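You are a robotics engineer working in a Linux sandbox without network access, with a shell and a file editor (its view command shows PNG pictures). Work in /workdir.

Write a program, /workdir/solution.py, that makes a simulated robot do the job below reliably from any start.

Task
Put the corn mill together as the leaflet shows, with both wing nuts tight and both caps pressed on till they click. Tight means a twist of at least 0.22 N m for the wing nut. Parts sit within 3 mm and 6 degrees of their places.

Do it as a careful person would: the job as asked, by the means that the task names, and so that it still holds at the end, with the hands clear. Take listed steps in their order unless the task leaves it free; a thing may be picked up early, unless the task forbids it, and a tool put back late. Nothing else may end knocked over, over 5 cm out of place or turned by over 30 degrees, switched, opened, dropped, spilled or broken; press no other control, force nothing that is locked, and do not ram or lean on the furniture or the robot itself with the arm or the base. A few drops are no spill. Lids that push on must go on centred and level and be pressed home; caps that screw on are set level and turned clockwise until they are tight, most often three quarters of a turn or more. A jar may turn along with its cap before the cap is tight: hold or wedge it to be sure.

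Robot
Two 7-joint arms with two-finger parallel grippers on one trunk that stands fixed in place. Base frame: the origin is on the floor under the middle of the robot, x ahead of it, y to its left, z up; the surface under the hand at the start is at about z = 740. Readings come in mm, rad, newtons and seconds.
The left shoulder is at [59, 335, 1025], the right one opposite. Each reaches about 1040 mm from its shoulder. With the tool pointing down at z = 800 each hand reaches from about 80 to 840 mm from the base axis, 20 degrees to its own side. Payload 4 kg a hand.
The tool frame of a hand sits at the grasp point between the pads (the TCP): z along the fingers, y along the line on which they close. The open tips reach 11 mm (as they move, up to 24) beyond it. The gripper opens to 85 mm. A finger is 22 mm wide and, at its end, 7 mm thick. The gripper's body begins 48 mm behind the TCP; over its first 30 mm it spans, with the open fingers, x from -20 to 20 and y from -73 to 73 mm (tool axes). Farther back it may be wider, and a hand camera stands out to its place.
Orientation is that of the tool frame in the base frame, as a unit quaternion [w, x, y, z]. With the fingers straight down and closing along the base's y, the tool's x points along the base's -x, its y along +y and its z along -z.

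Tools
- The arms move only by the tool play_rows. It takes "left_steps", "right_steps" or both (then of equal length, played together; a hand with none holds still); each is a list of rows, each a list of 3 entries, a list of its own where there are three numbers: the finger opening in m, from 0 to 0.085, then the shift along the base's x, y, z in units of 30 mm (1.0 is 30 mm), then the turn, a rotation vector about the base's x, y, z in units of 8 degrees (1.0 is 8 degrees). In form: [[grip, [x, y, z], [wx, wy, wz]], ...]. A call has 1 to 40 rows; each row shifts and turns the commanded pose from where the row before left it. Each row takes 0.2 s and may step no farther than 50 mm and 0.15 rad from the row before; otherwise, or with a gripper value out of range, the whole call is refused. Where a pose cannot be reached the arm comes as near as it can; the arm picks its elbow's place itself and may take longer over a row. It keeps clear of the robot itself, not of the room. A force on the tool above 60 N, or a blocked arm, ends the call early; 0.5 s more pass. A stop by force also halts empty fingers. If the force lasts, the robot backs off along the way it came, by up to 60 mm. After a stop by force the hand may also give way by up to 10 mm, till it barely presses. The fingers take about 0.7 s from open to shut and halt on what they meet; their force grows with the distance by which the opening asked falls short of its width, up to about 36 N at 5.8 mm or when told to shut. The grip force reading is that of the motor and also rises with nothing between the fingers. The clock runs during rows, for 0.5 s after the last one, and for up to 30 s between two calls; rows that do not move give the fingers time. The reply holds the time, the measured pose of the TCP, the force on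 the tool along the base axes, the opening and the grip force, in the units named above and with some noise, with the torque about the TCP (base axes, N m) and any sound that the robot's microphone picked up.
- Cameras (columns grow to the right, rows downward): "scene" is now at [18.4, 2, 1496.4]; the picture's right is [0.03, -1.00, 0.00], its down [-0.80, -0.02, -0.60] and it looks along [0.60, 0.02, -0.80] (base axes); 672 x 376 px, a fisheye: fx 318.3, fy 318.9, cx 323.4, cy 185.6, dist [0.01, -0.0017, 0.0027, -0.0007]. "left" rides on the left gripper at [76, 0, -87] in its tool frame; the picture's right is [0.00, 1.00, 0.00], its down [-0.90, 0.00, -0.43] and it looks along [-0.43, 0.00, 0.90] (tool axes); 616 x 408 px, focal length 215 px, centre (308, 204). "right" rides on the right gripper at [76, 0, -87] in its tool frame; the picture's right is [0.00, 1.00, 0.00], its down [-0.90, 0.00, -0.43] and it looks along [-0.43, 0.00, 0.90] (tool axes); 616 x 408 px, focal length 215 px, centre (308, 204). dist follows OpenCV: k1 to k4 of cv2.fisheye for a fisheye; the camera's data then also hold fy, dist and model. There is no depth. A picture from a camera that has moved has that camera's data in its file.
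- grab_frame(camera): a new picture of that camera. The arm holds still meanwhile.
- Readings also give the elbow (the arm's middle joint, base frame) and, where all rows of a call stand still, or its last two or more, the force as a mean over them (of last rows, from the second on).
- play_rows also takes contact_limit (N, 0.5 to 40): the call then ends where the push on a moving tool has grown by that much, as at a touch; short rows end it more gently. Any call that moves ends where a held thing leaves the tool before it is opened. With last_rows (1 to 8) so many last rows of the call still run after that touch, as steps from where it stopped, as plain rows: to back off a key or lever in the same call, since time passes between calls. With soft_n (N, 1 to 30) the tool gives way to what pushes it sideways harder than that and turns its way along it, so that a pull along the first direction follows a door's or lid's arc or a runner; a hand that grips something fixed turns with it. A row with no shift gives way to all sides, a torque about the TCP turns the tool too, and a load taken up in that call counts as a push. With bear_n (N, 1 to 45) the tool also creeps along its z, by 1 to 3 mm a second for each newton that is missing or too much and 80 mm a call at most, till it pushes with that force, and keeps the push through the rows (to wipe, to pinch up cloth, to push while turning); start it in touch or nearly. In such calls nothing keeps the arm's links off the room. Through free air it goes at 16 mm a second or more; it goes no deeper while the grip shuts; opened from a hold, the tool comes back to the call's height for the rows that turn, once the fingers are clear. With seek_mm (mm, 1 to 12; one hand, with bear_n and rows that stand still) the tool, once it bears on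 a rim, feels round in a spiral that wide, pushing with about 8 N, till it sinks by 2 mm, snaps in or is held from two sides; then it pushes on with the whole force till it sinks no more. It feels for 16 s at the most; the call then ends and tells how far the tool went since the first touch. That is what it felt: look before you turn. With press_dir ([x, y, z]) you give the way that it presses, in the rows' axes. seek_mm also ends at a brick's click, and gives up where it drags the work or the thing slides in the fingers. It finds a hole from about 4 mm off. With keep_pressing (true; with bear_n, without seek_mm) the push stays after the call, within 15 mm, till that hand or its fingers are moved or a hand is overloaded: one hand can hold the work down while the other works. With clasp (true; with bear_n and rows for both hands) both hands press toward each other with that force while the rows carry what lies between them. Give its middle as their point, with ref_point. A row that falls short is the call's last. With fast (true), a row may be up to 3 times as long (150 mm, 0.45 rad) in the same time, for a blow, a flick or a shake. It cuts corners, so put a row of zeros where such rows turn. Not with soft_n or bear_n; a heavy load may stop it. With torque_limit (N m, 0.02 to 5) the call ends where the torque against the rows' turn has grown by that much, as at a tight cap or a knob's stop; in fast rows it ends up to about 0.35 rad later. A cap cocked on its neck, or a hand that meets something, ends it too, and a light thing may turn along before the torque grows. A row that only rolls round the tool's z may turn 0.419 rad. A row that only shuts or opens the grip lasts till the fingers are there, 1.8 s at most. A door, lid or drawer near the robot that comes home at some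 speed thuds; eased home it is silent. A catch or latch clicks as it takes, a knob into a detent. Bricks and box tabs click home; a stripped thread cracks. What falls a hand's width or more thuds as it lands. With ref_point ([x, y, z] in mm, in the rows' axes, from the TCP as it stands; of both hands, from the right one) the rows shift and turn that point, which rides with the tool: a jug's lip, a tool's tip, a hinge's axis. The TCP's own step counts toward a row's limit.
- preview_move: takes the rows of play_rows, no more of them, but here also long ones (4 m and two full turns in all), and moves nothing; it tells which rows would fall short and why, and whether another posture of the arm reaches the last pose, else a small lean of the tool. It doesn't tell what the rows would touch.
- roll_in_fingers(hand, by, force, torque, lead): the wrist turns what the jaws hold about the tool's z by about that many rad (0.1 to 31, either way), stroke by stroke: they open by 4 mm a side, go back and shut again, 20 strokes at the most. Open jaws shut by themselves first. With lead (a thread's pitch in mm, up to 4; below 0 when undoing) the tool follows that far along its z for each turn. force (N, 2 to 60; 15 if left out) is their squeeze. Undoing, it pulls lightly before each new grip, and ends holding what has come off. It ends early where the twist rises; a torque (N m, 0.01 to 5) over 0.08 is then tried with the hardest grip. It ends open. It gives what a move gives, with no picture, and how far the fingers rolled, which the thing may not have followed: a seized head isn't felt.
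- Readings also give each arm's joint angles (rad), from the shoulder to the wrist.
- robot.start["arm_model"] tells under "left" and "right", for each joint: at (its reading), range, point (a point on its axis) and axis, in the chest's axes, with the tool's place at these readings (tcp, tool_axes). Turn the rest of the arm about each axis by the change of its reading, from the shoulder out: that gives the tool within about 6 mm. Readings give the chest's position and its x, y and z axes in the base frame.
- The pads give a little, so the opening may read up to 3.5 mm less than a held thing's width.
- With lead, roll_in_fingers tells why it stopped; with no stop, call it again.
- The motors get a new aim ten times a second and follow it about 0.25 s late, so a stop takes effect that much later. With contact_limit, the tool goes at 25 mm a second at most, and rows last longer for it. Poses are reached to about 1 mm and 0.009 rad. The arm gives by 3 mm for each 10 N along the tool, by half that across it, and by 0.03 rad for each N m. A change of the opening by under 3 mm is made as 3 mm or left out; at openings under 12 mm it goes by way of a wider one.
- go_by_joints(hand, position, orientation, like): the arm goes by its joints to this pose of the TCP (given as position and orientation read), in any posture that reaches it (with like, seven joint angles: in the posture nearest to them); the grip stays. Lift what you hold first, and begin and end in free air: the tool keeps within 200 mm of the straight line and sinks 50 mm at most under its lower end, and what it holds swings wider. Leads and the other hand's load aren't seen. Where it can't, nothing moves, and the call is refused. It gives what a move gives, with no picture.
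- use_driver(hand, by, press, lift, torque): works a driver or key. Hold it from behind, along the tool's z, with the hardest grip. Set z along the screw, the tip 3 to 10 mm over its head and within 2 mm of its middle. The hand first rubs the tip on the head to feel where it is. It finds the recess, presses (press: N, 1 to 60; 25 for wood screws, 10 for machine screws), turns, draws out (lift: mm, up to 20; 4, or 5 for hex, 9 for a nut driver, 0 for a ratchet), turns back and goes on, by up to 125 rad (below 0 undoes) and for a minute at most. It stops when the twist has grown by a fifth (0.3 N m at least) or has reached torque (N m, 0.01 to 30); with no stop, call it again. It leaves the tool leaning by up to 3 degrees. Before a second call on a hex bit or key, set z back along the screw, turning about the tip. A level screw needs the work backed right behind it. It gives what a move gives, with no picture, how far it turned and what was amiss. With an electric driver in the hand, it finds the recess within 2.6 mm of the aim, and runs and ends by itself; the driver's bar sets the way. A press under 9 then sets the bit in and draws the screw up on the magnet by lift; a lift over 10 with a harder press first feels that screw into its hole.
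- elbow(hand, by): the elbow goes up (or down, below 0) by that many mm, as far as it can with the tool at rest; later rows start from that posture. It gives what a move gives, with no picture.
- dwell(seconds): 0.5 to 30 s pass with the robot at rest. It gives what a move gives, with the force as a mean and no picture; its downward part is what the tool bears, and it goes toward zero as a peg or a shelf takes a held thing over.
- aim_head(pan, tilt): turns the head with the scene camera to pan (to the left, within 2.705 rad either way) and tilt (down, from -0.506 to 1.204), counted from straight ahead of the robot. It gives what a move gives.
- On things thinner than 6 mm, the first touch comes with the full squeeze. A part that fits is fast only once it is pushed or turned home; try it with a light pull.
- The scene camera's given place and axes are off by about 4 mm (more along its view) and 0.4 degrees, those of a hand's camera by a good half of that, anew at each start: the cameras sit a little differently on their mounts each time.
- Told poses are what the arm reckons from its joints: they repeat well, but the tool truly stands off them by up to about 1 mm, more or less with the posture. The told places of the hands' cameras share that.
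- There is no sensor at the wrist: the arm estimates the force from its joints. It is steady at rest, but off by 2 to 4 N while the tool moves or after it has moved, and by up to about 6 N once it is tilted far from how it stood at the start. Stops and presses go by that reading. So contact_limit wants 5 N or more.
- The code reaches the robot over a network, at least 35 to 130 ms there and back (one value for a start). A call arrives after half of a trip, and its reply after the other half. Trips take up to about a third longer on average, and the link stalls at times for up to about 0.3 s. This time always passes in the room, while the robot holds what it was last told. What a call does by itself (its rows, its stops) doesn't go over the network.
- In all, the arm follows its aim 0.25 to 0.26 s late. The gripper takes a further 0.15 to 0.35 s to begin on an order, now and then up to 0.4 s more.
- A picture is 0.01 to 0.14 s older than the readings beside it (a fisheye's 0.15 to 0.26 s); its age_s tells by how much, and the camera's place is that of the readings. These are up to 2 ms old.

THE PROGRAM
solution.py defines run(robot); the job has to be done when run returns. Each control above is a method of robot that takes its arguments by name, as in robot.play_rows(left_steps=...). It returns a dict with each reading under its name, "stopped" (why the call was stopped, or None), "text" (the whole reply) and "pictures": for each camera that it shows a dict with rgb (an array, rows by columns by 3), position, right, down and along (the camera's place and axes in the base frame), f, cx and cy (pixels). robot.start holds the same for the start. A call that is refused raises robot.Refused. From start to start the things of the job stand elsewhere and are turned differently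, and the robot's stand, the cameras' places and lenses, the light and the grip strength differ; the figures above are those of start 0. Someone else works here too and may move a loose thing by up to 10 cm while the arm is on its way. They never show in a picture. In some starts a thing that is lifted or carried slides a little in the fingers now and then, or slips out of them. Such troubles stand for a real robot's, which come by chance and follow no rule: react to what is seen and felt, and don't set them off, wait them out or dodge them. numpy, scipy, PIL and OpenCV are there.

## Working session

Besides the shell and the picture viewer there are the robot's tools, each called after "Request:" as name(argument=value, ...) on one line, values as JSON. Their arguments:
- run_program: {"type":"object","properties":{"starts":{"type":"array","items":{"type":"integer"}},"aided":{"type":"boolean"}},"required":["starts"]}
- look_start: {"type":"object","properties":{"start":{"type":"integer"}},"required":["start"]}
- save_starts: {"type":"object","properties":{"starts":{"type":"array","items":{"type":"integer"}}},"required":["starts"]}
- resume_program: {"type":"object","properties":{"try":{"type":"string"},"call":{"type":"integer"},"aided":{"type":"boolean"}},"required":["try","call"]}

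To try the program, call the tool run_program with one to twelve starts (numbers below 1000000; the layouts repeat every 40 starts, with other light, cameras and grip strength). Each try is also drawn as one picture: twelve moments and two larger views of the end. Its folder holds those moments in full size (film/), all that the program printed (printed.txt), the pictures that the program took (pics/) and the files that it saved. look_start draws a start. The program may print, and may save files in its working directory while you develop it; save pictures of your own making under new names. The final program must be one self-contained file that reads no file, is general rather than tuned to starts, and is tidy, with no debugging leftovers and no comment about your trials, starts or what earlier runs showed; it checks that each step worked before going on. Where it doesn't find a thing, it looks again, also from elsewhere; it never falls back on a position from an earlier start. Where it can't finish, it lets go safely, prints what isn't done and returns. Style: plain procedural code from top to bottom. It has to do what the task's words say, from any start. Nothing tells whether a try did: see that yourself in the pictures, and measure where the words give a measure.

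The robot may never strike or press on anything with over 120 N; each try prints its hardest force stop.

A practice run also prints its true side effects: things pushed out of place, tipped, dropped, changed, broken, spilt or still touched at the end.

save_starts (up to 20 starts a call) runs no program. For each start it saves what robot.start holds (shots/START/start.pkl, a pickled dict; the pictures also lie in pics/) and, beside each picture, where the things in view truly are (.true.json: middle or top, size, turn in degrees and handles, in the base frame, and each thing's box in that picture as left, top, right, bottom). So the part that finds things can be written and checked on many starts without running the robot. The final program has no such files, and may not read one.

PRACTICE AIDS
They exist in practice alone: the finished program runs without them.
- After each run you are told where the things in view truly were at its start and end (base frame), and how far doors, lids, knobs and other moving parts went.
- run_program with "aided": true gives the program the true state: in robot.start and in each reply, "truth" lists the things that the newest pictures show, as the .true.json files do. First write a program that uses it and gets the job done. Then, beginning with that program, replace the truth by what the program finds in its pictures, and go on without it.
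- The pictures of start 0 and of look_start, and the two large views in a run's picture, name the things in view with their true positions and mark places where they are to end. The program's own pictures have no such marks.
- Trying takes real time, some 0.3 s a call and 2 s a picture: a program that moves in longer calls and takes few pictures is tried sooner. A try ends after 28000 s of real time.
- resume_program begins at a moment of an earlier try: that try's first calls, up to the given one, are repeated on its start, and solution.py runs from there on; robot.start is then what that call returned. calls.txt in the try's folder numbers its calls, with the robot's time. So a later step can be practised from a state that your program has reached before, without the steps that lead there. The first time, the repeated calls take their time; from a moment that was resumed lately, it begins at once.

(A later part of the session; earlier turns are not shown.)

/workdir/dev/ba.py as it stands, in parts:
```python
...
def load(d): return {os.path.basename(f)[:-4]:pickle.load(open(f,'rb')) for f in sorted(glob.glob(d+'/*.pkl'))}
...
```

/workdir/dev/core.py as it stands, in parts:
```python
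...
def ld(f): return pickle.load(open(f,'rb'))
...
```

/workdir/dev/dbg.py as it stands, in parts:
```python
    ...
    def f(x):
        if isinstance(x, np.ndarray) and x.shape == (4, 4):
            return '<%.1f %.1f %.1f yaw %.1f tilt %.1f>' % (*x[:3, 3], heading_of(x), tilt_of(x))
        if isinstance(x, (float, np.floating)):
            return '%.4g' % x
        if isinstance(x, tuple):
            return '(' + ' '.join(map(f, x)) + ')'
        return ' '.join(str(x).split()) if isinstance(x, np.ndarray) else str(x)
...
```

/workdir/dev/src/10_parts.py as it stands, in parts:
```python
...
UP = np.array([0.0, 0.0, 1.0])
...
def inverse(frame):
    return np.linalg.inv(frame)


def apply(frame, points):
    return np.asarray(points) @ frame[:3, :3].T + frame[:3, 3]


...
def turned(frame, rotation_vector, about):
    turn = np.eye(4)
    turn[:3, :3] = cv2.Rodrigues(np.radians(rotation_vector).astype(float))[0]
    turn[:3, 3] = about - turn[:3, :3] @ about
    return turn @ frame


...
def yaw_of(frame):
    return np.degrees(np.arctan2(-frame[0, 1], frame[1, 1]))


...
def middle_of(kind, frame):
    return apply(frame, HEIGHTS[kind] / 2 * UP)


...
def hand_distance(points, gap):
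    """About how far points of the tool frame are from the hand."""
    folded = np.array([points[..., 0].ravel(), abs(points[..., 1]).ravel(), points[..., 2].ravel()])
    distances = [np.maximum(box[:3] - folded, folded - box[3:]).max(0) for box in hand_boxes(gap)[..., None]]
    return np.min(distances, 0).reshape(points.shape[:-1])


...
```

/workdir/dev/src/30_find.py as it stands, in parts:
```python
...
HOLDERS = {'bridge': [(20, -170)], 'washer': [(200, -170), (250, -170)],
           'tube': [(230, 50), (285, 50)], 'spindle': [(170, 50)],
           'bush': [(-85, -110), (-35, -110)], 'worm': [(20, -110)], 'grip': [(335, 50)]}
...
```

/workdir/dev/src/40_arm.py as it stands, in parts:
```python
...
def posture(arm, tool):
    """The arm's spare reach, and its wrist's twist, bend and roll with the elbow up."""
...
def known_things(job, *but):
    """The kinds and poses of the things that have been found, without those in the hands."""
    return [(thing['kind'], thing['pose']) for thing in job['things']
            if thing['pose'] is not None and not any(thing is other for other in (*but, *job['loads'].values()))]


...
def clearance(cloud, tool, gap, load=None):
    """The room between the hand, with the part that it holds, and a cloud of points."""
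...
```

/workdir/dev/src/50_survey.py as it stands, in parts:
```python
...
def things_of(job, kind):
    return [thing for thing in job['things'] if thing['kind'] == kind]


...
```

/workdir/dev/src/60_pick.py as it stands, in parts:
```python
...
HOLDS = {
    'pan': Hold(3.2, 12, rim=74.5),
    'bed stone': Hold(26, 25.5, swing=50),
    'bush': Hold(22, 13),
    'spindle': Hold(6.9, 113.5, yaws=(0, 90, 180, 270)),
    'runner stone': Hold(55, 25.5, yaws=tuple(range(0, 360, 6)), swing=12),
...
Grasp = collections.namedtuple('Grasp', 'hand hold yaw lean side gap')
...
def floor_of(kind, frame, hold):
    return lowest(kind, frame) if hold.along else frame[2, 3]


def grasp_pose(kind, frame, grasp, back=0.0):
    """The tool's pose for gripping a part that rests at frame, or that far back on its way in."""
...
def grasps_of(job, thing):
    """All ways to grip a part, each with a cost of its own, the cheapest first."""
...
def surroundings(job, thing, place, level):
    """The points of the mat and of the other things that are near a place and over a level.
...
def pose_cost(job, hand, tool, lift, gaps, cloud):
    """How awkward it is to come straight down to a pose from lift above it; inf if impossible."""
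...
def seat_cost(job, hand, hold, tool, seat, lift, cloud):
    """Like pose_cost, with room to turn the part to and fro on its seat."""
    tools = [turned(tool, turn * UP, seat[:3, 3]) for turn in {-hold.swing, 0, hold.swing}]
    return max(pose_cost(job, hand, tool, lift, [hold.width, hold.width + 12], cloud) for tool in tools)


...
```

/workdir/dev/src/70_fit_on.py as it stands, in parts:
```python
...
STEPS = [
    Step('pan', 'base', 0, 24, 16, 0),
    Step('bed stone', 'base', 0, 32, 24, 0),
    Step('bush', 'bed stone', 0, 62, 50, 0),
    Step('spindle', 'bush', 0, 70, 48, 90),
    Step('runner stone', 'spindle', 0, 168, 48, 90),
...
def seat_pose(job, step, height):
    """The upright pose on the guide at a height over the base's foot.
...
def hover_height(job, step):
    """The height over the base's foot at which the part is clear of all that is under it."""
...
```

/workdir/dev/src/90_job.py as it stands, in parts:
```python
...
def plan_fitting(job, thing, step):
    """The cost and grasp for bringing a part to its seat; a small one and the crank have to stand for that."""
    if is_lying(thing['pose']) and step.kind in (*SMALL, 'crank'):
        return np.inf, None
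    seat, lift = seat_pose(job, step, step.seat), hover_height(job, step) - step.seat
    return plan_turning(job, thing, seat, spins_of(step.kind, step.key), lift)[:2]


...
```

```bash
cd /workdir/dev; export OMP_NUM_THREADS=1; cat > t17.py <<'E'
from core import *
job=ld('/workdir/runs/028_start44/ck9.pkl')[0]
t=things_of(job,'bridge')[0];st=STEPS[9]
print(t['pose'],t['misses']);print([(k,f[:3,3].round()) for k,f in known_things(job)])
print(plan_fitting(job,t,st))
seat, lift = seat_pose(job, st, st.seat), hover_height(job, st) - st.seat
hold=HOLDS['bridge'];frame=t['pose']
here, there = (surroundings(job, t, place[:3, 3], floor_of('bridge', place, hold) + 1) for place in (frame, seat))
for c,g in grasps_of(job,t):
    if g.gap>45: continue
    tool=grasp_pose('bridge',frame,g);arm=job['arms'][g.hand]
    print(g.hand,g.yaw,g.lean,'pick %.1f'%pose_cost(job,g.hand,tool,60,[32,g.gap],here),np.round(posture(arm,tool)),'clr %.0f'%clearance(here,tool,g.gap),end=' | ')
    for spin in (0,180):
        end=turned(seat,spin*UP,middle_of('bridge',seat));final=end@inverse(frame)@tool
        print('%.1f'%seat_cost(job,g.hand,hold,final,end,lift,there),np.round(posture(arm,final)),'clr %.1f'%clearance(there,final,32),end=' ')
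    print()
E
python3 t17.py
```

```text
[[ -0.05  -1.     0.   293.19]
 [  1.    -0.05   0.   119.68]
 [  0.     0.     1.   757.  ]
 [  0.     0.     0.     1.  ]] []
[('base', array([461., 150., 750.])), ('bridge', array([293., 120., 757.])), ('crank', array([443., -88., 750.])), ('pan', array([460., 150., 766.])), ('hopper', array([461., 150., 822.])), ('runner stone', array([461., 150., 798.])), ('bed stone', array([461., 150., 774.])), ('tube', array([457., 247., 766.])), ('tube', array([466.,  52., 766.])), ('worm', array([461., 150., 838.])), ('blue cap', array([ 545., -195.,  750.])), ('black cap', array([ 269., -106.,  750.])), ('grip', array([ 589., -180.,  740.])), ('bush', array([350., 178., 750.])), ('bush', array([461., 151., 800.])), ('wing nut', array([ 389., -252.,  750.])), ('wing nut', array([ 521., -239.,  750.])), ('spindle', array([461., 150., 798.])), ('washer', array([302., -60., 757.])), ('washer', array([ 304., -111.,  757.]))]
[inf, None]
right 0 0 pick inf [ 222.    0.   42. -150.] clr -2 | 1.4 [79.  0. 76. 42.] clr 8.5 1.4 [  79.    0.   76. -138.] clr 8.5 
right 180 0 pick inf [222.   0.  42.  30.] clr -2 | 1.4 [  79.    0.   76. -138.] clr 8.5 1.4 [79.  0. 76. 42.] clr 8.5 
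right 0 -10 pick inf [ 176.    5.   57. -156.] clr -2 | 1.4 [116.   8.  63.  49.] clr 8.9 3.4 [  41.    6.   92. -141.] clr 8.9 
right 0 10 pick inf [ 268.   11.   28. -137.] clr -2 | 3.4 [41.  6. 92. 39.] clr 8.9 1.4 [ 116.    8.   63. -131.] clr 8.9 
right 180 -10 pick inf [268.  11.  28.  43.] clr -2 | 3.4 [  41.    6.   92. -141.] clr 8.9 1.4 [116.   8.  63.  49.] clr 8.9 
right 180 10 pick inf [176.   5.  57.  24.] clr -2 | 1.4 [ 116.    8.   63. -131.] clr 8.9 3.4 [41.  6. 92. 39.] clr 8.9 
left 0 0 pick inf [420.   0.  18. -45.] clr -2 | 1.4 [258.   0.  54. 117.] clr 8.5 1.4 [258.   0.  54. -63.] clr 8.5 
left 180 0 pick inf [420.   0.  18. 135.] clr -2 | 1.4 [258.   0.  54. -63.] clr 8.5 1.4 [258.   0.  54. 117.] clr 8.5 
left 0 -10 pick inf [ 454.   50.   11. -102.] clr -2 | 1.4 [235.  10.  62. 128.] clr 8.9 1.4 [279.  12.  49. -78.] clr 8.9 
left 0 10 pick inf [382.  12.  31. -28.] clr -2 | 1.4 [279.  12.  49. 102.] clr 8.9 1.4 [235.  10.  62. -52.] clr 8.9 
left 180 -10 pick inf [382.  12.  31. 152.] clr -2 | 1.4 [279.  12.  49. -78.] clr 8.9 1.4 [235.  10.  62. 128.] clr 8.9 
left 180 10 pick inf [454.  50.  11.  78.] clr -2 | 1.4 [235.  10.  62. -52.] clr 8.9 1.4 [279.  12.  49. 102.] clr 8.9 
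right 0 -20 pick inf [ 128.    9.   73. -159.] clr -1 | 1.3 [155.  20.  52.  61.] clr 9.2 inf [   2.   13.  115. -140.] clr 9.2 
right 0 20 pick inf [ 314.   44.   17. -102.] clr -2 | inf [  2.  13. 115.  40.] clr 9.2 1.3 [ 155.   20.   52. -119.] clr 9.2 
right 180 -20 pick inf [314.  44.  17.  78.] clr -2 | inf [   2.   13.  115. -140.] clr 9.2 1.3 [155.  20.  52.  61.] clr 9.2 
right 180 20 pick inf [128.   9.  73.  21.] clr -1 | 1.3 [ 155.   20.   52. -119.] clr 9.2 inf [  2.  13. 115.  40.] clr 9.2 
left 0 -20 pick inf [ 485.  101.   18. -164.] clr -1 | 1.3 [210.  17.  70. 136.] clr 9.2 1.3 [298.  27.  47. -96.] clr 9.2 
left 0 20 pick inf [340.  16.  43. -20.] clr -2 | 1.3 [298.  27.  47.  84.] clr 9.2 1.3 [210.  17.  70. -44.] clr 9.2 
left 180 -20 pick inf [340.  16.  43. 160.] clr -2 | 1.3 [298.  27.  47. -96.] clr 9.2 1.3 [210.  17.  70. 136.] clr 9.2 
left 180 20 pick inf [485. 101.  18.  16.] clr -1 | 1.3 [210.  17.  70. -44.] clr 9.2 1.3 [298.  27.  47.  84.] clr 9.2 
right 0 -30 pick inf [  82.   11.   88. -160.] clr -1 | 1.3 [192.  36.  44.  78.] clr 9.2 inf [ -34.   20.  125. -138.] clr 9.2 
right 0 30 pick inf [356. 100.  20. -42.] clr -1 | inf [-34.  20. 125.  42.] clr 9.2 1.3 [ 192.   36.   44. -102.] clr 9.2 
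right 180 -30 pick inf [356. 100.  20. 138.] clr -1 | inf [ -34.   20.  125. -138.] clr 9.2 1.3 [192.  36.  44.  78.] clr 9.2 
right 180 30 pick inf [82. 11. 88. 20.] clr -1 | 1.3 [ 192.   36.   44. -102.] clr 9.2 inf [-34.  20. 125.  42.] clr 9.2 
left 0 -30 pick inf [507. 111.  31. 173.] clr -1 | 1.3 [186.  22.  79. 141.] clr 9.2 1.3 [ 315.   41.   49. -114.] clr 9.2 
left 0 30 pick inf [298.  18.  55. -16.] clr -1 | 1.3 [315.  41.  49.  66.] clr 9.2 1.3 [186.  22.  79. -39.] clr 9.2 
left 180 -30 pick inf [298.  18.  55. 164.] clr -1 | 1.3 [ 315.   41.   49. -114.] clr 9.2 1.3 [186.  22.  79. 141.] clr 9.2 
left 180 30 pick inf [507. 111.  31.  -7.] clr -1 | 1.3 [186.  22.  79. -39.] clr 9.2 1.3 [315.  41.  49.  66.] clr 9.2 
right 0 -38 pick inf [  48.   13.  102. -160.] clr -1 | 1.3 [219.  53.  41.  96.] clr 9.2 inf [ -60.   26.  130. -136.] clr 9.2 
right 0 38 pick inf [384. 120.  31. -17.] clr -1 | inf [-60.  26. 130.  44.] clr 9.2 1.3 [219.  53.  41. -84.] clr 9.2 
right 180 -38 pick inf [384. 120.  31. 163.] clr -1 | inf [ -60.   26.  130. -136.] clr 9.2 1.3 [219.  53.  41.  96.] clr 9.2 
right 180 38 pick inf [ 48.  13. 102.  20.] clr -1 | 1.3 [219.  53.  41. -84.] clr 9.2 inf [-60.  26. 130.  44.] clr 9.2 
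left 0 -38 pick inf [515. 109.  41. 161.] clr -1 | 1.3 [167.  26.  86. 144.] clr 9.2 1.3 [ 325.   51.   52. -127.] clr 9.2 
left 0 38 pick inf [266.  19.  65. -14.] clr -1 | 1.3 [325.  51.  52.  53.] clr 9.2 1.3 [167.  26.  86. -36.] clr 9.2 
left 180 -38 pick inf [266.  19.  65. 166.] clr -1 | 1.3 [ 325.   51.   52. -127.] clr 9.2 1.3 [167.  26.  86. 144.] clr 9.2 
left 180 38 pick inf [515. 109.  41. -19.] clr -1 | 1.3 [167.  26.  86. -36.] clr 9.2 1.3 [325.  51.  52.  53.] clr 9.2 
```

```bash
cd /workdir/dev; export OMP_NUM_THREADS=1; cat >> t17.py <<'E'
g=Grasp('right',hold,0,0,0,40);tool=grasp_pose('bridge',frame,g)
d=hand_distance(apply(inverse(tool),here),40);print(here[d<1], apply(inverse(job['mat']),here[d<1]), job['mat'], job['base']['pose'])
E
python3 t17.py | tail -32; grep -n "MAT_CLOUD" src/*
```

```text
 [321.18 119.91 760.  ]
 [321.12 121.31 760.  ]
 [321.05 122.71 760.  ]
 [319.59 124.05 760.  ]
 [318.2  123.98 760.  ]
 [316.8  123.92 760.  ]
 [315.4  123.86 760.  ]
 [314.06 122.4  760.  ]
 [314.12 121.   760.  ]
 [314.18 119.6  760.  ]
 [314.24 118.21 760.  ]] [[  23.5 -112.1   10. ]
 [  23.5 -110.7   10. ]
 [  23.5 -109.3   10. ]
 [  23.5 -107.9   10. ]
 [  22.1 -106.5   10. ]
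 [  20.7 -106.5   10. ]
 [  19.3 -106.5   10. ]
 [  17.9 -106.5   10. ]
 [  16.5 -107.9   10. ]
 [  16.5 -109.3   10. ]
 [  16.5 -110.7   10. ]
 [  16.5 -112.1   10. ]
 [  17.9 -113.5   10. ]
 [  19.3 -113.5   10. ]
 [  20.7 -113.5   10. ]
 [  22.1 -113.5   10. ]] [[  0.04   1.     0.   426.67]
 [ -1.     0.04   0.   145.26]
 [  0.     0.     1.   750.  ]
 [  0.     0.     0.     1.  ]] [[  0.05   1.     0.   461.37]
 [ -1.     0.05   0.   149.73]
 [  0.     0.     1.   750.  ]
 [  0.     0.     0.     1.  ]]
src/30_find.py:35:MAT_CLOUD = np.vstack([contour(shape, shape['z'][1], 2, 300)[0] for shape in SHAPES['mat'] + SHAPES['fixtures']])
src/60_pick.py:123:    cloud = np.vstack([apply(job['mat'], MAT_CLOUD), *(apply(frame, HULLS[kind]) for kind, frame in things)])
src/60_pick.py:313:    clouds = [(obstacles(job)[::3], reach), (apply(job['mat'], MAT_CLOUD)[::3], foot)]
```

```bash
cd /workdir/dev; cat src/30_find.py src/35_stray.py
```

```text
# ---------------------------------------------------------------- finding the parts

# raised: height of its foot over the mat; period: the turn after which it looks the same
# (0 if round); usual: the match of a true fit; circles: telling ones, as (radius, height).
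Look = collections.namedtuple('Look', 'count colour raised period usual circles')
LOOKS = {
    'base': Look(1, 'red', 0, 180, 0.65, [(23, 22), (40, 15)]),
    'bridge': Look(1, 'red', 7, 180, 0.75, [(7.3, 10), (16, 10)]),
    'crank': Look(1, 'red', 0, 360, 0.65, [(11, 22)]),
    'pan': Look(1, None, 0, 0, 0.65, [(75, 36), (24.6, 2)]),
    'hopper': Look(1, None, 0, 0, 0.65, [(51, 60), (29, 5)]),
    'runner stone': Look(1, None, 0, 180, 0.65, [(50, 23.5), (21.2, 38)]),
    'bed stone': Look(1, None, 0, 0, 0.7, [(50, 23.5), (7.3, 38)]),
    'tube': Look(2, 'black', 0, 0, 0.7, [(9, 122), (9, 60)]),
    'worm': Look(1, 'green', 0, 0, 0.53, [(10, 28)]),
    'blue cap': Look(1, 'blue', 0, 0, 0.73, [(7.1, 8)]),
    'black cap': Look(1, 'black', 0, 0, 0.78, [(10, 8)]),
    'grip': Look(1, 'brown', 0, 0, 0.72, [(12, 44)]),
    'bush': Look(2, 'brown', 0, 0, 0.66, [(11, 20)]),
    'wing nut': Look(2, 'brown', 0, 180, 0.48, [(8.2, 11)]),
    'spindle': Look(1, None, 0, 90, 0.4, []),
    'washer': Look(2, None, 7, 0, 0.58, [(8, 1.6), (4.3, 1.6)]),
}

# The rolls at which a part comes to rest when it has fallen over.
ROLLS = {'wing nut': (90, 128), 'bush': (72, 90, 180), 'worm': (90,), 'grip': (90, 180),
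         'black cap': (90,), 'blue cap': (90,), 'tube': (90,), 'spindle': (90,)}

# Which of the mat's fixtures are made for which parts: the first places to look at.
HOLDERS = {'bridge': [(20, -170)], 'washer': [(200, -170), (250, -170)],
           'tube': [(230, 50), (285, 50)], 'spindle': [(170, 50)],
           'bush': [(-85, -110), (-35, -110)], 'worm': [(20, -110)], 'grip': [(335, 50)]}
MAT_CLOUD = np.vstack([contour(shape, shape['z'][1], 2, 300)[0] for shape in SHAPES['mat'] + SHAPES['fixtures']])
CELL = 2.0
FAIR, SURE = 0.55, 0.85
METALS = ('bush', 'wing nut')
SLENDER = ('spindle', 'tube')
CAPS = ('black cap', 'blue cap')
SMALL = ('bush', 'worm', 'wing nut', 'grip', *CAPS)


def colour_map(view, colour):
    """From 0 to 1, how much each pixel has the colour; the bright pixels count as white."""
    if colour not in view['fields']:
        rgb = np.float32(view['rgb']) / 16
        pixels = rgb[::4, ::4].reshape(-1, 3)
        pixels = pixels[pixels.max(1) < 250]
        white = np.median(pixels[pixels.sum(1) >= np.percentile(pixels.sum(1), 75)], 0)
        r, g, b = cv2.split(np.log((rgb + 8) / (white + 8)))
        margin = {'red': lambda: np.minimum(r - 2 * g + b, r - g) - 0.2,
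                  'brown': lambda: np.minimum(np.minimum(g - b - 0.2, r - g + 0.05), 2 * g - b - r + 0.25),
                  'green': lambda: np.minimum(g - r - 0.15, g - b),
                  'blue': lambda: np.minimum(b - g - 0.22, g - r),
                  'black': lambda: (cv2.morphologyEx(r, cv2.MORPH_BLACKHAT, np.ones((71, 71))) - 0.6) / 3
                  }[colour]()
        view['fields'][colour] = packed(np.clip(margin / 0.15, 0, 1))
    return view['fields'][colour]


def colour_share(view, kind, frame, others=()):
    """How much of the part's place in the picture has its colour."""
    points = apply(frame, HULLS[kind][::len(HULLS[kind]) // 60 + 1] * 0.8)
    points = points[in_sight(view, points, others)]
    return sample(colour_map(view, LOOKS[kind].colour), project(view, points)).sum() / max(len(points), 5)


def likeness(views, kind, frame, others=()):
    """About 1 where the pictures show the part at this pose; glare may hide a metal's colour."""
    score = match(views, kind, frame, others) / LOOKS[kind].usual
    if LOOKS[kind].colour:
        least = 0.7 if kind in METALS else 0.2
        score *= min(1.0, least + 2 * max(colour_share(view, kind, frame, others) for view in views))
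    return score


def outlook(view, points):
    """How well a view is placed to show points: near, from above and past the hand."""
    pixels, to_eye = project(view, points), view['camera'][:3, 3] - points
    free = in_frame(view, pixels) & ((pixels[..., 1] < 245) | (view['tool'] is None))
    return free * (view['focal'][0] * to_eye[..., 2] / length(to_eye) ** 2) ** 2


def best_views(views, kind, place, roll=0):
    ends = np.array([place, place + (10 if roll else HEIGHTS[kind]) * UP])
    return sorted(views, key=lambda view: -outlook(view, ends).min())[:3 if LOOKS[kind].circles else 5]


def slender_places(views, kind, region, roll):
    """The places in region (x0, y0, x1, y1), best first, with a thin part's flanks."""
    fits = []
    for place in itertools.product(*(np.arange(region[i] + 25, region[i + 2], 60) for i in (0, 1)), [MAT]):
        near = best_views(views, kind, np.array(place), roll)
        frame = resting(kind, place, MAT, roll)
        frame = search(near, kind, frame, 30, 3, range(0, 180, 4)) if roll else search(near, kind, frame, 30, 2)
        fits.append((likeness(near, kind, frame), np.r_[middle_of(kind, frame)[:2], MAT]))
    return [place for _, place in sorted(fits, key=lambda fit: -fit[0])]


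def circle_score(view, kind, radius, plane):
    """For a grid of middles, how well a view shows a level circle with the part's colour."""
    pixels = project(view, plane)
    reach = int(radius / CELL) + 3
    v, u = np.mgrid[-reach:reach + 1, -reach:reach + 1]
    ring = np.exp(-(np.hypot(u, v) - radius / CELL) ** 2 / 1.2)
    kernel = ring / ring.sum() * np.exp(2j * np.arctan2(v, u))
    field = edge_directions(contrast_image(sample(view['rgb'], pixels)))
    score = cv2.filter2D(field[..., 0], -1, kernel.real) + cv2.filter2D(field[..., 1], -1, kernel.imag)
    if not LOOKS[kind].colour:
        return score
    side = round(0.85 * radius / CELL) * 2 + 1
    share = cv2.blur(sample(colour_map(view, LOOKS[kind].colour), pixels), (side, side))
    return (score + 0.3) * (share + (0.4 if kind in METALS else 0.1))


def circle_scores(views, kind, feet):
    """For a grid of places, how well the pictures show the part's circles and colour there."""
    total, weights = np.zeros(feet.shape[:2]), np.full(feet.shape[:2], 0.03)
    for view, (radius, height) in itertools.product(views, LOOKS[kind].circles):
        eye = view['camera'][:3, 3]
        near = abs(feet[0, :, 1] - eye[1]) < eye[2] - MAT
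        if near.any():
            plane = feet[:, near] + height * UP
            weight = outlook(view, plane)
            total[:, near] += weight * circle_score(view, kind, radius, plane)
            weights[:, near] += weight
    return total / weights


def colour_scores(views, kind, feet):
    """For a grid of places, how much the pictures show the part's colour just over them."""
    plane = feet + 8 * UP
    weights = [outlook(view, plane) for view in views]
    shares = [sample(colour_map(view, LOOKS[kind].colour), project(view, plane)) for view in views]
    return cv2.GaussianBlur(np.sum(np.multiply(weights, shares), 0) / (sum(weights) + 0.03), (0, 0), 3)


def peak_places(views, kind, region, scores):
    """The places in region (x0, y0, x1, y1), best first, that get the highest scores."""
    x, y = np.mgrid[region[0]:region[2]:CELL, region[1]:region[3]:CELL]
    feet = np.dstack([x, y, np.full_like(x, MAT + LOOKS[kind].raised)])
    score = np.maximum(scores(views, kind, feet), scores(views, kind, feet + (TABLE - MAT) * UP))
    peaks = (score == cv2.dilate(score, np.ones((11, 11)))) & (score > 0.04)
    return feet[peaks][np.argsort(-score[peaks])]


def depth_within(place, kind, frame):
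    """How far a place lies within a thing's footprint."""
    footprint = cv2.convexHull(np.float32(apply(frame, HULLS[kind])[:, :2]))
    return cv2.pointPolygonTest(footprint, (float(place[0]), float(place[1])), True)


def is_taken(place, known):
    return any(depth_within(place, *thing) > -4 for thing in known)


def refine_resting(views, kind, frame, others, free=5.0, height=0.0):
    """Like refine, for a part that may shift by free and turn on what it rests on."""
    lying = is_lying(frame)
    turn = 2 * free if lying or LOOKS[kind].period else 0
    slack = [free, free, max(height, 0.5 * lying), 3 * lying, 0, turn]
    return refine(views, kind, frame, slack, others, pose(*middle_of(kind, frame), heading_of(frame)), (3, 2, 1.5))


def colour_search(views, kind, place, span):
    """The pose near place at which a long part covers most of its colour."""
    line = np.arange(-span, span + 0.01, 4)
    shifts = place + np.array([(x, y, 0) for x in line for y in line])
    hull = HULLS[kind][HULLS[kind][:, 2] < 35][::3] * [0.94, 0.8, 1]
    best = (-1.0, None)
    for yaw in range(0, LOOKS[kind].period, 4):
        points = apply(pose(yaw=yaw), hull) + shifts[:, None]
        shares = sum(sample(colour_map(view, LOOKS[kind].colour), project(view, points)).mean(1) for view in views)
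        if shares.max() > best[0]:
            best = (shares.max(), pose(*shifts[shares.argmax()], yaw))
    return best[1]


def hole_evidence(views, kind, frame):
    """Over 0 if views of the foot of a cap at this pose show its dark hole; on its side, under 0 if they show none."""
    rings = [apply(frame, contour(rod(radius, 0, 1), 0, 2)[0]) for radius in (1.3, 2.6, 0.65 * RADII[kind])]
    evidence, least = 0.0, -0.15 * (frame[2, 2] > -0.8)
    for view in views:
        facing = unit(frame[:3, 3] - view['camera'][:3, 3]) @ frame[:3, 2]
        if facing > 0.5 and in_sight(view, rings[-1], []).all():
            *inner, outer = (np.log(sample(view['rgb'], project(view, ring)).mean(1) + 0.05) for ring in rings)
            evidence += np.clip(np.percentile(outer, 20) - np.min(inner) - 0.15, least, 0.2)
    return evidence


def fit_near(views, kind, frame, turns, known):
    """The likeness and pose of a part that rests within a few mm of frame."""
    frame = refine_resting(views, kind, search(views, kind, frame, 8, 2, turns, known), known)
    if kind in CAPS:
        frame = max(frame, frame @ pose(z=HEIGHTS[kind], pitch=180), key=lambda end: hole_evidence(views, kind, end))
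    return likeness(views, kind, frame, known), frame


def best_fit(fits):
    return max(fits, key=lambda fit: fit[0])


def levels_at(kind, place, mat):
    """The heights at which a part may rest: on the mat or its rails, or on the table beside it."""
    depth = np.inf if mat is None else depth_within(place, 'mat', mat)
    return {level for level, possible in ((MAT, depth > -15), (MAT + LOOKS[kind].raised, depth > 0),
                                          (TABLE, depth < 10)) if possible}


def fit_askew(views, kind, fit, known):
    """The better of a fit and the same part raised or tipped, as it is when it rests on something."""
    if is_lying(fit[1]):
        return fit
    slack = [4, 4, 4, 6, 6, 6 * bool(LOOKS[kind].period)]
    frame = refine(views, kind, fit[1], slack, known, pose(*middle_of(kind, fit[1])), (5, 4, 3, 3, 2, 2, 1.5))
    lift = abs(apply(frame, HULLS[kind]) - apply(fit[1], HULLS[kind]))[:, 2].max()
    score = likeness(views, kind, frame, known)
    note('      askew', kind, fit[0], score, lift, frame)  # DBG
    return (score, frame) if lift > 2.5 and score > fit[0] + 0.15 and lowest(kind, frame) > TABLE - 2 else fit


def fit_resting(views, kind, place, known, mat, rolls=(0,)):
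    """Like fit_near, for a part turned any way, on the mat or beside it."""
    fits = []
    for level, roll in itertools.product(levels_at(kind, place, mat), rolls):
        frame = resting(kind, place, level, roll)
        turns = range(0, 360 if roll % 180 else LOOKS[kind].period or 1, 4 if roll and kind in SLENDER else 15)
        if RADII[kind] > 90:
            frame, turns = colour_search(views[:2], kind, frame[:3, 3], 52), (-4, -2, 0, 2, 4)
            frame = search(views, kind, frame, 30, 3, turns, known)
        fits.append(fit_near(views, kind, frame, turns, known))
    return best_fit(fits)


def identify(views, kind, place, known, mat, rolls):
    """Like fit_resting, with a likeness of 0 where another kind of part fits better."""
    views = best_views(views, kind, place, rolls[0])
    score, frame = fit_resting(views, kind, place, known, mat, rolls)
    rivals = [other for other in LOOKS if other != kind and LOOKS[other].colour == LOOKS[kind].colour == 'brown']
    if score > FAIR and any(fit_resting(views, other, place, known, mat)[0] > score for other in rivals):
        return 0.0, frame
    return score, frame


def is_open_ground(place):
    """If a place in the mat's frame is neither off the table's front nor in the spindle's socket."""
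    return place[1] > HULLS['mat'][:, 1].min() - 40 and length(place[:2] - HOLDERS['spindle'][0]) > 12


def likely_places(views, kind, region, mat, roll):
    """Places in region (x0, y0, x1, y1) to try, best first, each with a credit for how usual it is."""
    if mat is not None and not roll:
        for holder in HOLDERS.get(kind, []):
            x, y, z = apply(mat, [*holder, 0])
            if region[0] < x < region[2] and region[1] < y < region[3]:
                yield np.array([x, y, z]), 0.2
    if kind in SLENDER and (roll or not LOOKS[kind].circles):
        places = slender_places(views, kind, region, roll)
    else:
        places = peak_places(views, kind, region, colour_scores if roll else circle_scores)
    for place in places:
        if mat is None or is_open_ground(apply(inverse(mat), place)):
            yield place, -0.1 if roll else 0.0


def distinct_fits(kind, fits, count):
    """The best count of the fits that are not in each other's way."""
    chosen = []
    for score, frame in sorted(fits, key=lambda fit: -fit[0]):
        if not is_taken(middle_of(kind, frame), [(kind, other) for _, other in chosen]):
            chosen.append((score, frame))
    return chosen[:count]


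def find_parts(views, kind, count, region, known, mat=None, fallen=()):
    """The fits of up to count parts of a kind, standing or at the fallen rolls, apart from known things."""
    fits = []
    for rolls in filter(None, [(0,), fallen]):
        places = (likely for likely in likely_places(views, kind, region, mat, rolls[0])
                  if not is_taken(likely[0], known))
        for place, credit in itertools.islice(places, count + (3 if rolls[0] else 7)):
            score, frame = identify(views, kind, place, known, mat, rolls)
            note('   try', kind, place[:2], round(score, 2), frame)  # DBG
            if score > FAIR and not is_taken(middle_of(kind, frame), known):
                fits = distinct_fits(kind, [*fits, (score + credit, frame)], count)
            if len(fits) == count and fits[-1][0] > SURE:
                return fits
    return fits


# ---------------------------------------------------------------- finding a part that rests on other things

GRID, MARGIN = 3.0, 40
TWO_ENDED = ('tube', 'worm', 'washer', 'bridge')
STEEPEST = {'pan': 45, 'bed stone': 50, 'runner stone': 50, 'hopper': 100, 'spindle': 120, 'washer': 25,
            'tube': 90, 'worm': 90}


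def flipped(kind, frame):
    return frame @ pose(z=HEIGHTS[kind], pitch=180)


def squared(kind, frame):
    """A pose that looks the same, with a two-ended part the right way up and a round part's x level."""
    if kind in TWO_ENDED and frame[2, 2] < -0.1:
        frame = flipped(kind, frame)
    if not LOOKS[kind].period or kind == 'spindle' and is_lying(frame):
        frame = frame @ pose(yaw=np.degrees(np.arctan2(-frame[2, 0], frame[2, 1])))
    return frame


def without_known(view, known):
    """A copy of a view in which the edges of known things count for nothing."""
    field = edge_directions(contrast_image(np.float32(view['rgb']) / 4096))
    for thing in known:
        edges = visible_edges(view, *thing, [other for other in known if other is not thing])
        spacing, onward = max(RADII[thing[0]] / 36, 1.5), np.c_[edges[:, 3:], 0 * edges[:, 3:]]
        edges = np.vstack([edges + along * onward for along in np.arange(-spacing, spacing, 0.7)])
        pixels, across = edge_pixels(view, edges, thing[1])
        doubled = np.c_[across[:, 0] ** 2 - across[:, 1] ** 2, 2 * across[:, 0] * across[:, 1]]
        for aside in np.arange(-2, 2.1, 0.67):
            x, y = np.clip(np.rint(pixels + aside * across), 0, np.array(field.shape[1::-1]) - 1).astype(int).T
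            field[y, x] *= ((unit(field[y, x]) * doubled).sum(1) < 0.5)[:, None]
    return dict(view, fields={blur: packed(cv2.GaussianBlur(field, (0, 0), blur)) for blur in (0.5, 1.2)})


def relief(points, corner, size):
    """The height of the highest point in each cell of a square grid."""
    cells = np.floor((points[:, :2] - corner) / GRID).astype(int)
    inside = ((cells >= 0) & (cells < size)).all(1)
    heights = np.full((size, size), -np.inf, np.float32)
    np.maximum.at(heights, tuple(cells[inside].T), np.float32(points[inside, 2]))
    return heights


def attitudes(kind, level):
    """The turns about its middle, level ones or tilted ones, at which to look for a part."""
    step = min(np.degrees(8 / max(RADII[kind], HEIGHTS[kind] / 2)), 24)
    rolls, pitches = (0, *{**ROLLS, 'crank': (90, 180, 270), 'bridge': (90,)}.get(kind, ())), (0,)
    if not level and kind in ('crank', 'bridge'):
        pitches = (8, -8, 17, -17, 27, -27)
    elif not level:
        rolls = np.arange(STEEPEST.get(kind, 160), 0, -step)
        pitches = (0, 35, -35) if kind == 'wing nut' else (0,)
    for roll, pitch in itertools.product(rolls, pitches):
        share = 1 if kind in ('crank', 'bridge', 'wing nut') else abs(np.sin(np.radians(roll)))
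        for yaw in np.linspace(0, 360, int(360 * share / step) + 1, endpoint=False):
            yield pose(yaw=yaw, pitch=pitch) @ turned(pose(z=-HEIGHTS[kind] / 2), [roll, 0, 0], np.zeros(3))


def resting_shifts(kind, attitude, ground, corner):
    """The shifts that set a part on the ground, a relief, with its weight between the points that bear it."""
    points = apply(attitude, body_points(kind))
    reach = int(abs(points[:, :2]).max() / GRID) + 1
    under = relief(points * [1, 1, -1], -(reach + 0.5) * GRID, 2 * reach + 1)
    x, y = np.nonzero(under > -np.inf)
    x, y = x[::len(x) // 500 + 1], y[::len(x) // 500 + 1]
    size = len(ground) - 2 * MARGIN
    heights = np.lib.stride_tricks.sliding_window_view(ground, (size, size))[x + MARGIN - reach, y + MARGIN - reach]
    heights = heights.reshape(len(x), -1) + under[x, y, None]
    levels = heights.max(0)
    ways = np.array([pose(yaw=yaw)[:2, 0] for yaw in heading_of(attitude) + np.arange(0, 360, 45)])
    beyond = ways @ ((np.c_[x, y] - reach) * GRID - points[:, :2].mean(0)).T > -GRID
    steady = (np.float32(beyond) @ np.float32(heights > levels - 4.5)).all(0)
    cells = np.mgrid[:size, :size].reshape(2, -1).T
    return np.c_[corner + (cells + MARGIN + 0.5) * GRID, levels][steady]


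def rough_fits(views, kind, place, ground, corner, level):
    """For each attitude, the score and pose of the best place on the ground."""
    for attitude in attitudes(kind, level):
        shifts = resting_shifts(kind, attitude, ground, corner) - place
        frame, weights = shifted(attitude, place), np.ones(len(shifts))
        if LOOKS[kind].colour and len(shifts):
            points = apply(frame, body_points(kind)[::len(body_points(kind)) // 12]) + shifts[:, None]
            shares = [sample(colour_map(view, LOOKS[kind].colour), project(view, points)) for view in views]
            weights = 0.3 + np.mean(shares, (0, 2))
            best = np.argsort(-weights)[:300]
            shifts, weights = shifts[best], weights[best]
        if len(shifts):
            edges = [visible_edges(view, kind, frame) for view in views]
            edges = [shown[::len(shown) // 70 + 1] for shown in edges]
            scores = weights * sum(edge_scores(view, shown, frame, shifts, 1.2) for view, shown in zip(views, edges))
            yield scores.max() / max(sum(map(len, edges)), 12), shifted(frame, shifts[scores.argmax()])


def fit_freely(views, bare, kind, frame, known):
    """The best fit near frame at any height and tilt; bare are the views without the known things' edges."""
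    slack = [4, 4, 4, 8, 8, 8 * bool(LOOKS[kind].period)]
    frame = refine(views, kind, frame, slack, known, frame @ pose(z=HEIGHTS[kind] / 2), (4, 4, 3, 3, 2, 2, 1.5))
    return likeness(views + bare, kind, frame, known), squared(kind, frame)


def find_astray(views, bare, kind, place, span, scene):
    """Fits of a part within span of place that may rest on the things of the scene or lean on them."""
    half, fits = int(span / GRID) + MARGIN, []
    corner = place[:2] - half * GRID
    ground = relief(np.vstack([apply(frame, body_points(name)) for name, frame in scene]), corner, 2 * half)
    ground = np.maximum(ground + 2, TABLE + 1)
    for level in (True, False):
        rough = rough_fits(bare, kind, np.r_[place[:2], MAT + 40], ground, corner, level)
        for _, frame in sorted(rough, key=lambda fit: -fit[0])[:8]:
            fits.append(fit_freely(views, bare, kind, frame, scene[2:]))
        if fits and best_fit(fits)[0] > SURE:
            break
    return fits


def fit_on_guide(views, bare, kind, seat, known):
    """The fit of a part that has come down its guide, to its seat or nearly."""
    turns = range(0, LOOKS[kind].period or 1, 5) if kind != 'bridge' else (0,)
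    frame = search(bare, kind, seat, 4, 2, turns, known, range(0, 25, 2))
    frame = refine(views, kind, frame, [2, 2, 1, 0, 0, 3 * bool(LOOKS[kind].period)], known)
    score, askew = fit_freely(views, bare, kind, frame, known)
    return best_fit([(likeness(views + bare, kind, frame, known), frame), (score - 0.1, askew)])
```

```bash
cd /workdir/dev; export OMP_NUM_THREADS=1; cat > t17.py <<'E'
from core import *
for f in sorted(glob.glob('/workdir/runs/02[3-8]*/ck0.pkl')):
    try: job=ld(f)[0]
    except Exception as e: print(f,e);continue
    r=inverse(job['mat'])@job['base']['pose']
    o=[]
    for k in ('bridge','washer','tube','spindle','worm'):
        for t in things_of(job,k)[:1]:
            if t['pose'] is not None:
                p=(inverse(job['mat'])@t['pose'])[:2,3];d=min((p-h for h in HOLDERS[k]),key=length);o.append('%s %s'%(k[:3],d.round()))
    print(f.split('/')[3],r[:2,3].round(1),round(yaw_of(r),1),*o)
E
python3 t17.py; sed -n 1,216p src/20_fit.py | grep -A22 "^def search"
```

```text
023_start16 [-0.8  0.4] 0.1 bri [-1.  0.] was [-0.  0.] tub [-0.  0.] spi [-0.  0.] wor [-1.  0.]
023_start19 [-3.7 52.1] -8.2 bri [-1.  0.] was [-1. -1.] tub [-1.  0.] spi [-1.  0.] wor [-1. -0.]
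023_start5 [-0.1 -0.2] 0.0 bri [-0. -0.] was [-0.  0.] tub [0. 0.] spi [-0. -0.] wor [-0.  0.]
023_start6 [-0.8  0.2] 0.1 bri [-0.  0.] was [-0.  0.] tub [-1.  0.] spi [-0.  0.] wor [-193.   33.]
024_start0 [-0.2 -0.2] -0.1 bri [-0.  0.] was [-0. -0.] tub [-1. -0.] spi [-0. -0.] wor [-140.    7.]
024_start1 [-1.   0.3] 0.1 bri [-1.  0.] was [-0.  0.] tub [-0. -0.] spi [-0.  0.] wor [-1.  0.]
024_start10 [-0.2 -0.1] 0.0 bri [-0.  0.] was [-1.  0.] tub [-0. -0.] spi [-0. -0.] wor [-0.  0.]
024_start11 [-0.4  0.1] 0.0 bri [-0.  0.] was [-1. -0.] tub [-1.  0.] spi [-0.  0.] wor [-1. -0.]
024_start16 [-0.5  0.4] 0.2 bri [-0.  0.] was [-0.  0.] tub [-0.  0.] spi [0. 0.] wor [-0.  0.]
024_start2 [-0.4  0.1] 0.0 bri [-0.  0.] was [-1.  0.] tub [-1.  0.] spi [-1.  0.] wor [ 22. -10.]
024_start3 [ 0.2 -0.4] 0.0 bri [0. 0.] was [-0.  0.] tub [0. 0.] spi [-0. -0.] wor [-0. -0.]
024_start4 [ 0. -0.] 0.1 bri [-0.  0.] was [-0.  0.] tub [-1.  0.] spi [-0. -0.] wor [-1. -0.]
024_start6 [-0.9  0.1] 0.1 bri [-0.  0.] was [-0.  0.] tub [-1.  0.] spi [-0.  0.] wor [-193.   33.]
024_start7 [-0.3  0.1] 0.0 bri [-0.  0.] was [-0.  0.] tub [-0. -0.] spi [-0.  0.] wor [-0.  0.]
024_start8 [-1.5 41.8] 9.2 bri [-0.  0.] was [-0. -0.] tub [-0. -0.] spi [-0. -0.] wor [20. -2.]
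024_start9 [-0.1 -0.3] 0.0 bri [-0.  0.] was [-0.  0.] tub [ 0. -0.] spi [ 0. -0.] wor [-0. -0.]
027_start10 [-0.3 -0.1] 0.0 bri [-1.  0.] was [-1.  0.] tub [-0. -0.] spi [-1. -0.] wor [-1. -0.]
027_start12 [0.  0.4] 0.2 bri [ 0. -0.] was [-0. -0.] tub [ 0. -1.] spi [ 1. -0.] wor [17. -4.]
027_start13 [14.4 31.1] 5.1 bri [0. 0.] was [-0. -0.] tub [-0. -0.] spi [-0. -0.] wor [-22.  -2.]
027_start14 [-1.3  0.2] 0.0 bri [-1.  0.] was [-1. -0.] tub [-1. -0.] spi [-2. -0.] wor [-1. -0.]
027_start15 [-0.  -0.3] -0.0 bri [-0.  0.] was [-1.  1.] tub [-0.  1.] spi [-0.  0.] wor [-0. -0.]
027_start16 [-0.6  0.3] 0.1 bri [-1.  0.] was [-0.  0.] tub [-1.  0.] spi [-0.  0.] wor [-1.  0.]
027_start17 [-1.   0.4] 0.1 bri [-1.  0.] was [ 0. -1.] tub [-0. -0.] spi [-0.  0.] wor [-1.  0.]
027_start18 [ 0.8 -0.1] 0.0 bri [1. 0.] was [ 0. -0.] tub [-0.  0.] spi [ 0. -0.] wor [-7. 20.]
027_start2 [-0.5 -0.1] 0.0 bri [-0.  0.] was [-1.  0.] tub [-0.  0.] spi [-0. -0.] wor [ 22. -10.]
027_start3 [ 0.4 -0.4] 0.1 bri [0. 0.] was [0. 0.] tub [0. 0.] spi [ 0. -0.] wor [ 0. -0.]
027_start7 [-0.3  0.1] 0.1 bri [-0.  0.] was [-0.  0.] tub [-0. -0.] spi [0. 0.] wor [-1. -0.]
027_start8 [-1.5 41.7] 9.2 bri [-0.  0.] was [-0. -0.] tub [-0. -0.] spi [-0. -0.] wor [19. -2.]
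028_start40 [-1.  0.] -0.0 bri [-1.  0.] was [-0.  0.] tub [-0.  0.] spi [-0.  0.] wor [-141.    9.]
028_start41 [-1.2  0.2] 0.2 bri [-0.  0.] was [ 0. -0.] tub [-0. -1.] spi [ 0. -0.] wor [-0. -0.]
028_start42 [0.2 0. ] -0.0 bri [-0.  0.] was [-0.  0.] tub [-0. -0.] spi [-0. -0.] wor [ 22. -10.]
028_start44 [-1.  35.4] 0.3 bri [-0. 36.] was [-0. 36.] tub [-3. 37.] spi [-1. 36.] wor [-1. 35.]
028_start45 [ 0.  -0.2] 0.0 bri [ 0. -0.] was [-0.  0.] tub [ 0. -0.] spi [ 0. -0.] wor [-0. -0.]
028_start46 [ 0.7 -0.2] 0.0 bri [-0.  0.] was [0. 0.] tub [0. 0.] spi [-0. -0.] wor [-191.   33.]
028_start47 [-0.9 -0.3] 0.1 bri [-1.  0.] was [-1.  0.] tub [-0.  0.] spi [-1. -0.] wor [-1. -0.]
028_start49 [-0.2 -0.3] 0.1 bri [-1.  0.] was [-0.  0.] tub [0. 1.] spi [-0.  0.] wor [-0.  0.]
028_start51 [-1.3 -0. ] 0.1 bri [-1. -0.] was [-0. -0.] tub [-0.  0.] spi [-0. -0.] wor [-2.  0.]
028_start53 [14.4 31. ] 5.1 bri [0. 0.] was [-0. -0.] tub [-0. -0.] spi [-0. -0.] wor [-22.  -2.]
028_start56 [-1.2 -0.1] 0.1 bri [-1.  0.] was [-1.  0.] tub [-1.  0.] spi [-1. -0.] wor [-1. -0.]
028_start59 [-3.9 51.9] -8.2 bri [-1.  0.] was [-1.  0.] tub [-1. -0.] spi [-0.  0.] wor [-0.  0.]
def search(views, kind, frame, span, step, turns=(0,), others=(), lifts=(0,), blur=1.2):
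    """The best pose on a level grid of shifts round frame, with turns about the vertical and lifts."""
    line = np.arange(-span, span + 0.01, step)
    shifts = np.array(list(itertools.product(line, line, lifts)))
    best = (-np.inf, frame)
    for turn in turns:
        trial = turned(frame, turn * UP, middle_of(kind, frame))
        edges = [visible_edges(view, kind, trial, others) for view in views]
        edges = [shown[::len(shown) // 150 + 1] for shown in edges]
        scores = sum(edge_scores(view, shown, trial, shifts, blur) for view, shown in zip(views, edges))
        scores = scores / max(sum(map(len, edges)), 12)
        if scores.max() > best[0]:
            best = (scores.max(), shifted(trial, shifts[scores.argmax()]))
    return best[1]


def fit_mount(views, kind, frame):
    """The correction of a camera's told pose that makes its views of a standing part agree, and the part's pose."""
    edges = [visible_edges(view, kind, frame) for view in views]
    stiffness = np.diag(1 / np.repeat([2.0, 0.2, 20.0], 3) ** 2)
    mount, moved = np.eye(4), np.zeros(9)
    for reach in (7, 6, 5, 4, 3, 3, 2, 2, 1.5, 1.5):
        normal, right = stiffness, -stiffness @ moved
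```

```bash
cd /workdir/dev; cat t_x.py; for d in /workdir/runs/0{1,2}[0-9]_*; do [ -f $d/log.txt ] && grep -E "^DROP|TROUBLE.*slipped" $d/log.txt | awk -v d=$(basename $d) '/^DROP/{s=1;next} {if(!s) print $3; s=0}'; done | sort | uniq -c | tr '\n' ' '; python3 - <<'E'
import json,glob
for f in glob.glob('/workdir/shots/0/pics/*scene*.true.json'):
    for t in json.load(open(f))['things']:
        if t['name']=='washer': print(t)
E
```

```text
def run(robot):
    import traceback
    robot = spy(robot); job = new_job(robot); restore(job)
    thing = [t for t in things_of(job, 'washer') if t['pose'] is None][0]
    seek_again(job, thing)
    hand = 'right'; use_hand(job, hand)
    for force, gaps, lean, off in TESTS:
        for _ in range(3):
            thing['confirmed'] = False
            if approach(job, thing, Grasp(hand, FLAT_WASHER, 180 - heading_of(thing['pose']), lean, 0, 22), 16): break
        tool = tool_pose([*thing['pose'][:2, 3], MAT - 1], 180, lean) @ pose(x=-11 * np.sign(lean), z=-24)
        tool = shifted(tool, apply(pose(yaw=180), [off * np.sign(lean), 0, 0]))
        if clearance(obstacles(job, thing), tool, 22) < 5: print('skip'); continue
        move(job, hand, shifted(tool, 10 * UP)); descend(job, hand, tool)
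        bear(job, hand, abs(force), keep_pressing=True)
        z = tool_now(job, hand)[2, 3]; out = []
        for gap in gaps:
            if force > 0: bear(job, hand, force, still_rows(gap, 6), keep_pressing=True)
            else: set_grip(job, hand, gap)
            out += [gap_now(job, hand), tool_now(job, hand)[2, 3] - z]
        out += [job['reply'][hand + '_force'][2]]
        rise(job, hand, 12, 3); rise(job, hand, 60, 30)
        v = photograph(job, hand); now = tool_now(job, hand)
        print(force, gaps, lean, off, *np.array(out).round(1), '|', gap_now(job, hand), job['reply'][hand + '_gripper_force'], v['n'], *[(*(np.array(t['centre']) - apply(now, [11 * np.sign(lean), 0, 24])).round().astype(int).tolist(), t['tilt']) for t in DBG['last']['truth'] if t['name'] == 'washer' and length(np.array(t['centre'])[:2] - tool[:2, 3]) < 40])
        move(job, hand, shifted(tool, 10 * UP)); descend(job, hand, shifted(tool, 1.5 * UP)); set_grip(job, hand, 30); rise(job, hand, 30)
TESTS = [(8, (18.2, 14), lean, off) for lean, off in ((10, -2), (-10, -2), (10, -4), (-5, -3), (5, -5), (0, 0), (-20, -2))] + [(8, (18.2, 12), -10, -2), (8, (14,), -10, -2), (-8, (14,), -10, -2), (-3, (18.2, 14), -10, -2), (-3, (12,), -10, -2), (16, (18.2, 14), -10, -2), (8, (18.2, 12), 0, 0)]
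      1 bed       1 bridge       4 bush       2 crank       2 grip       2 pan       2 runner       1 tube       3 washer       4 wing       1 worm {'name': 'washer', 'centre': [515.0, -148.0, 758.0], 'size': [16.0, 16.0, 2.0], 'yaw': -86.0, 'tilt': 0, 'foot_top_z': [757.0, 759.0]}
{'name': 'washer', 'centre': [518.0, -198.0, 758.0], 'size': [16.0, 16.0, 2.0], 'yaw': -86.0, 'tilt': 0, 'foot_top_z': [757.0, 759.0]}
```

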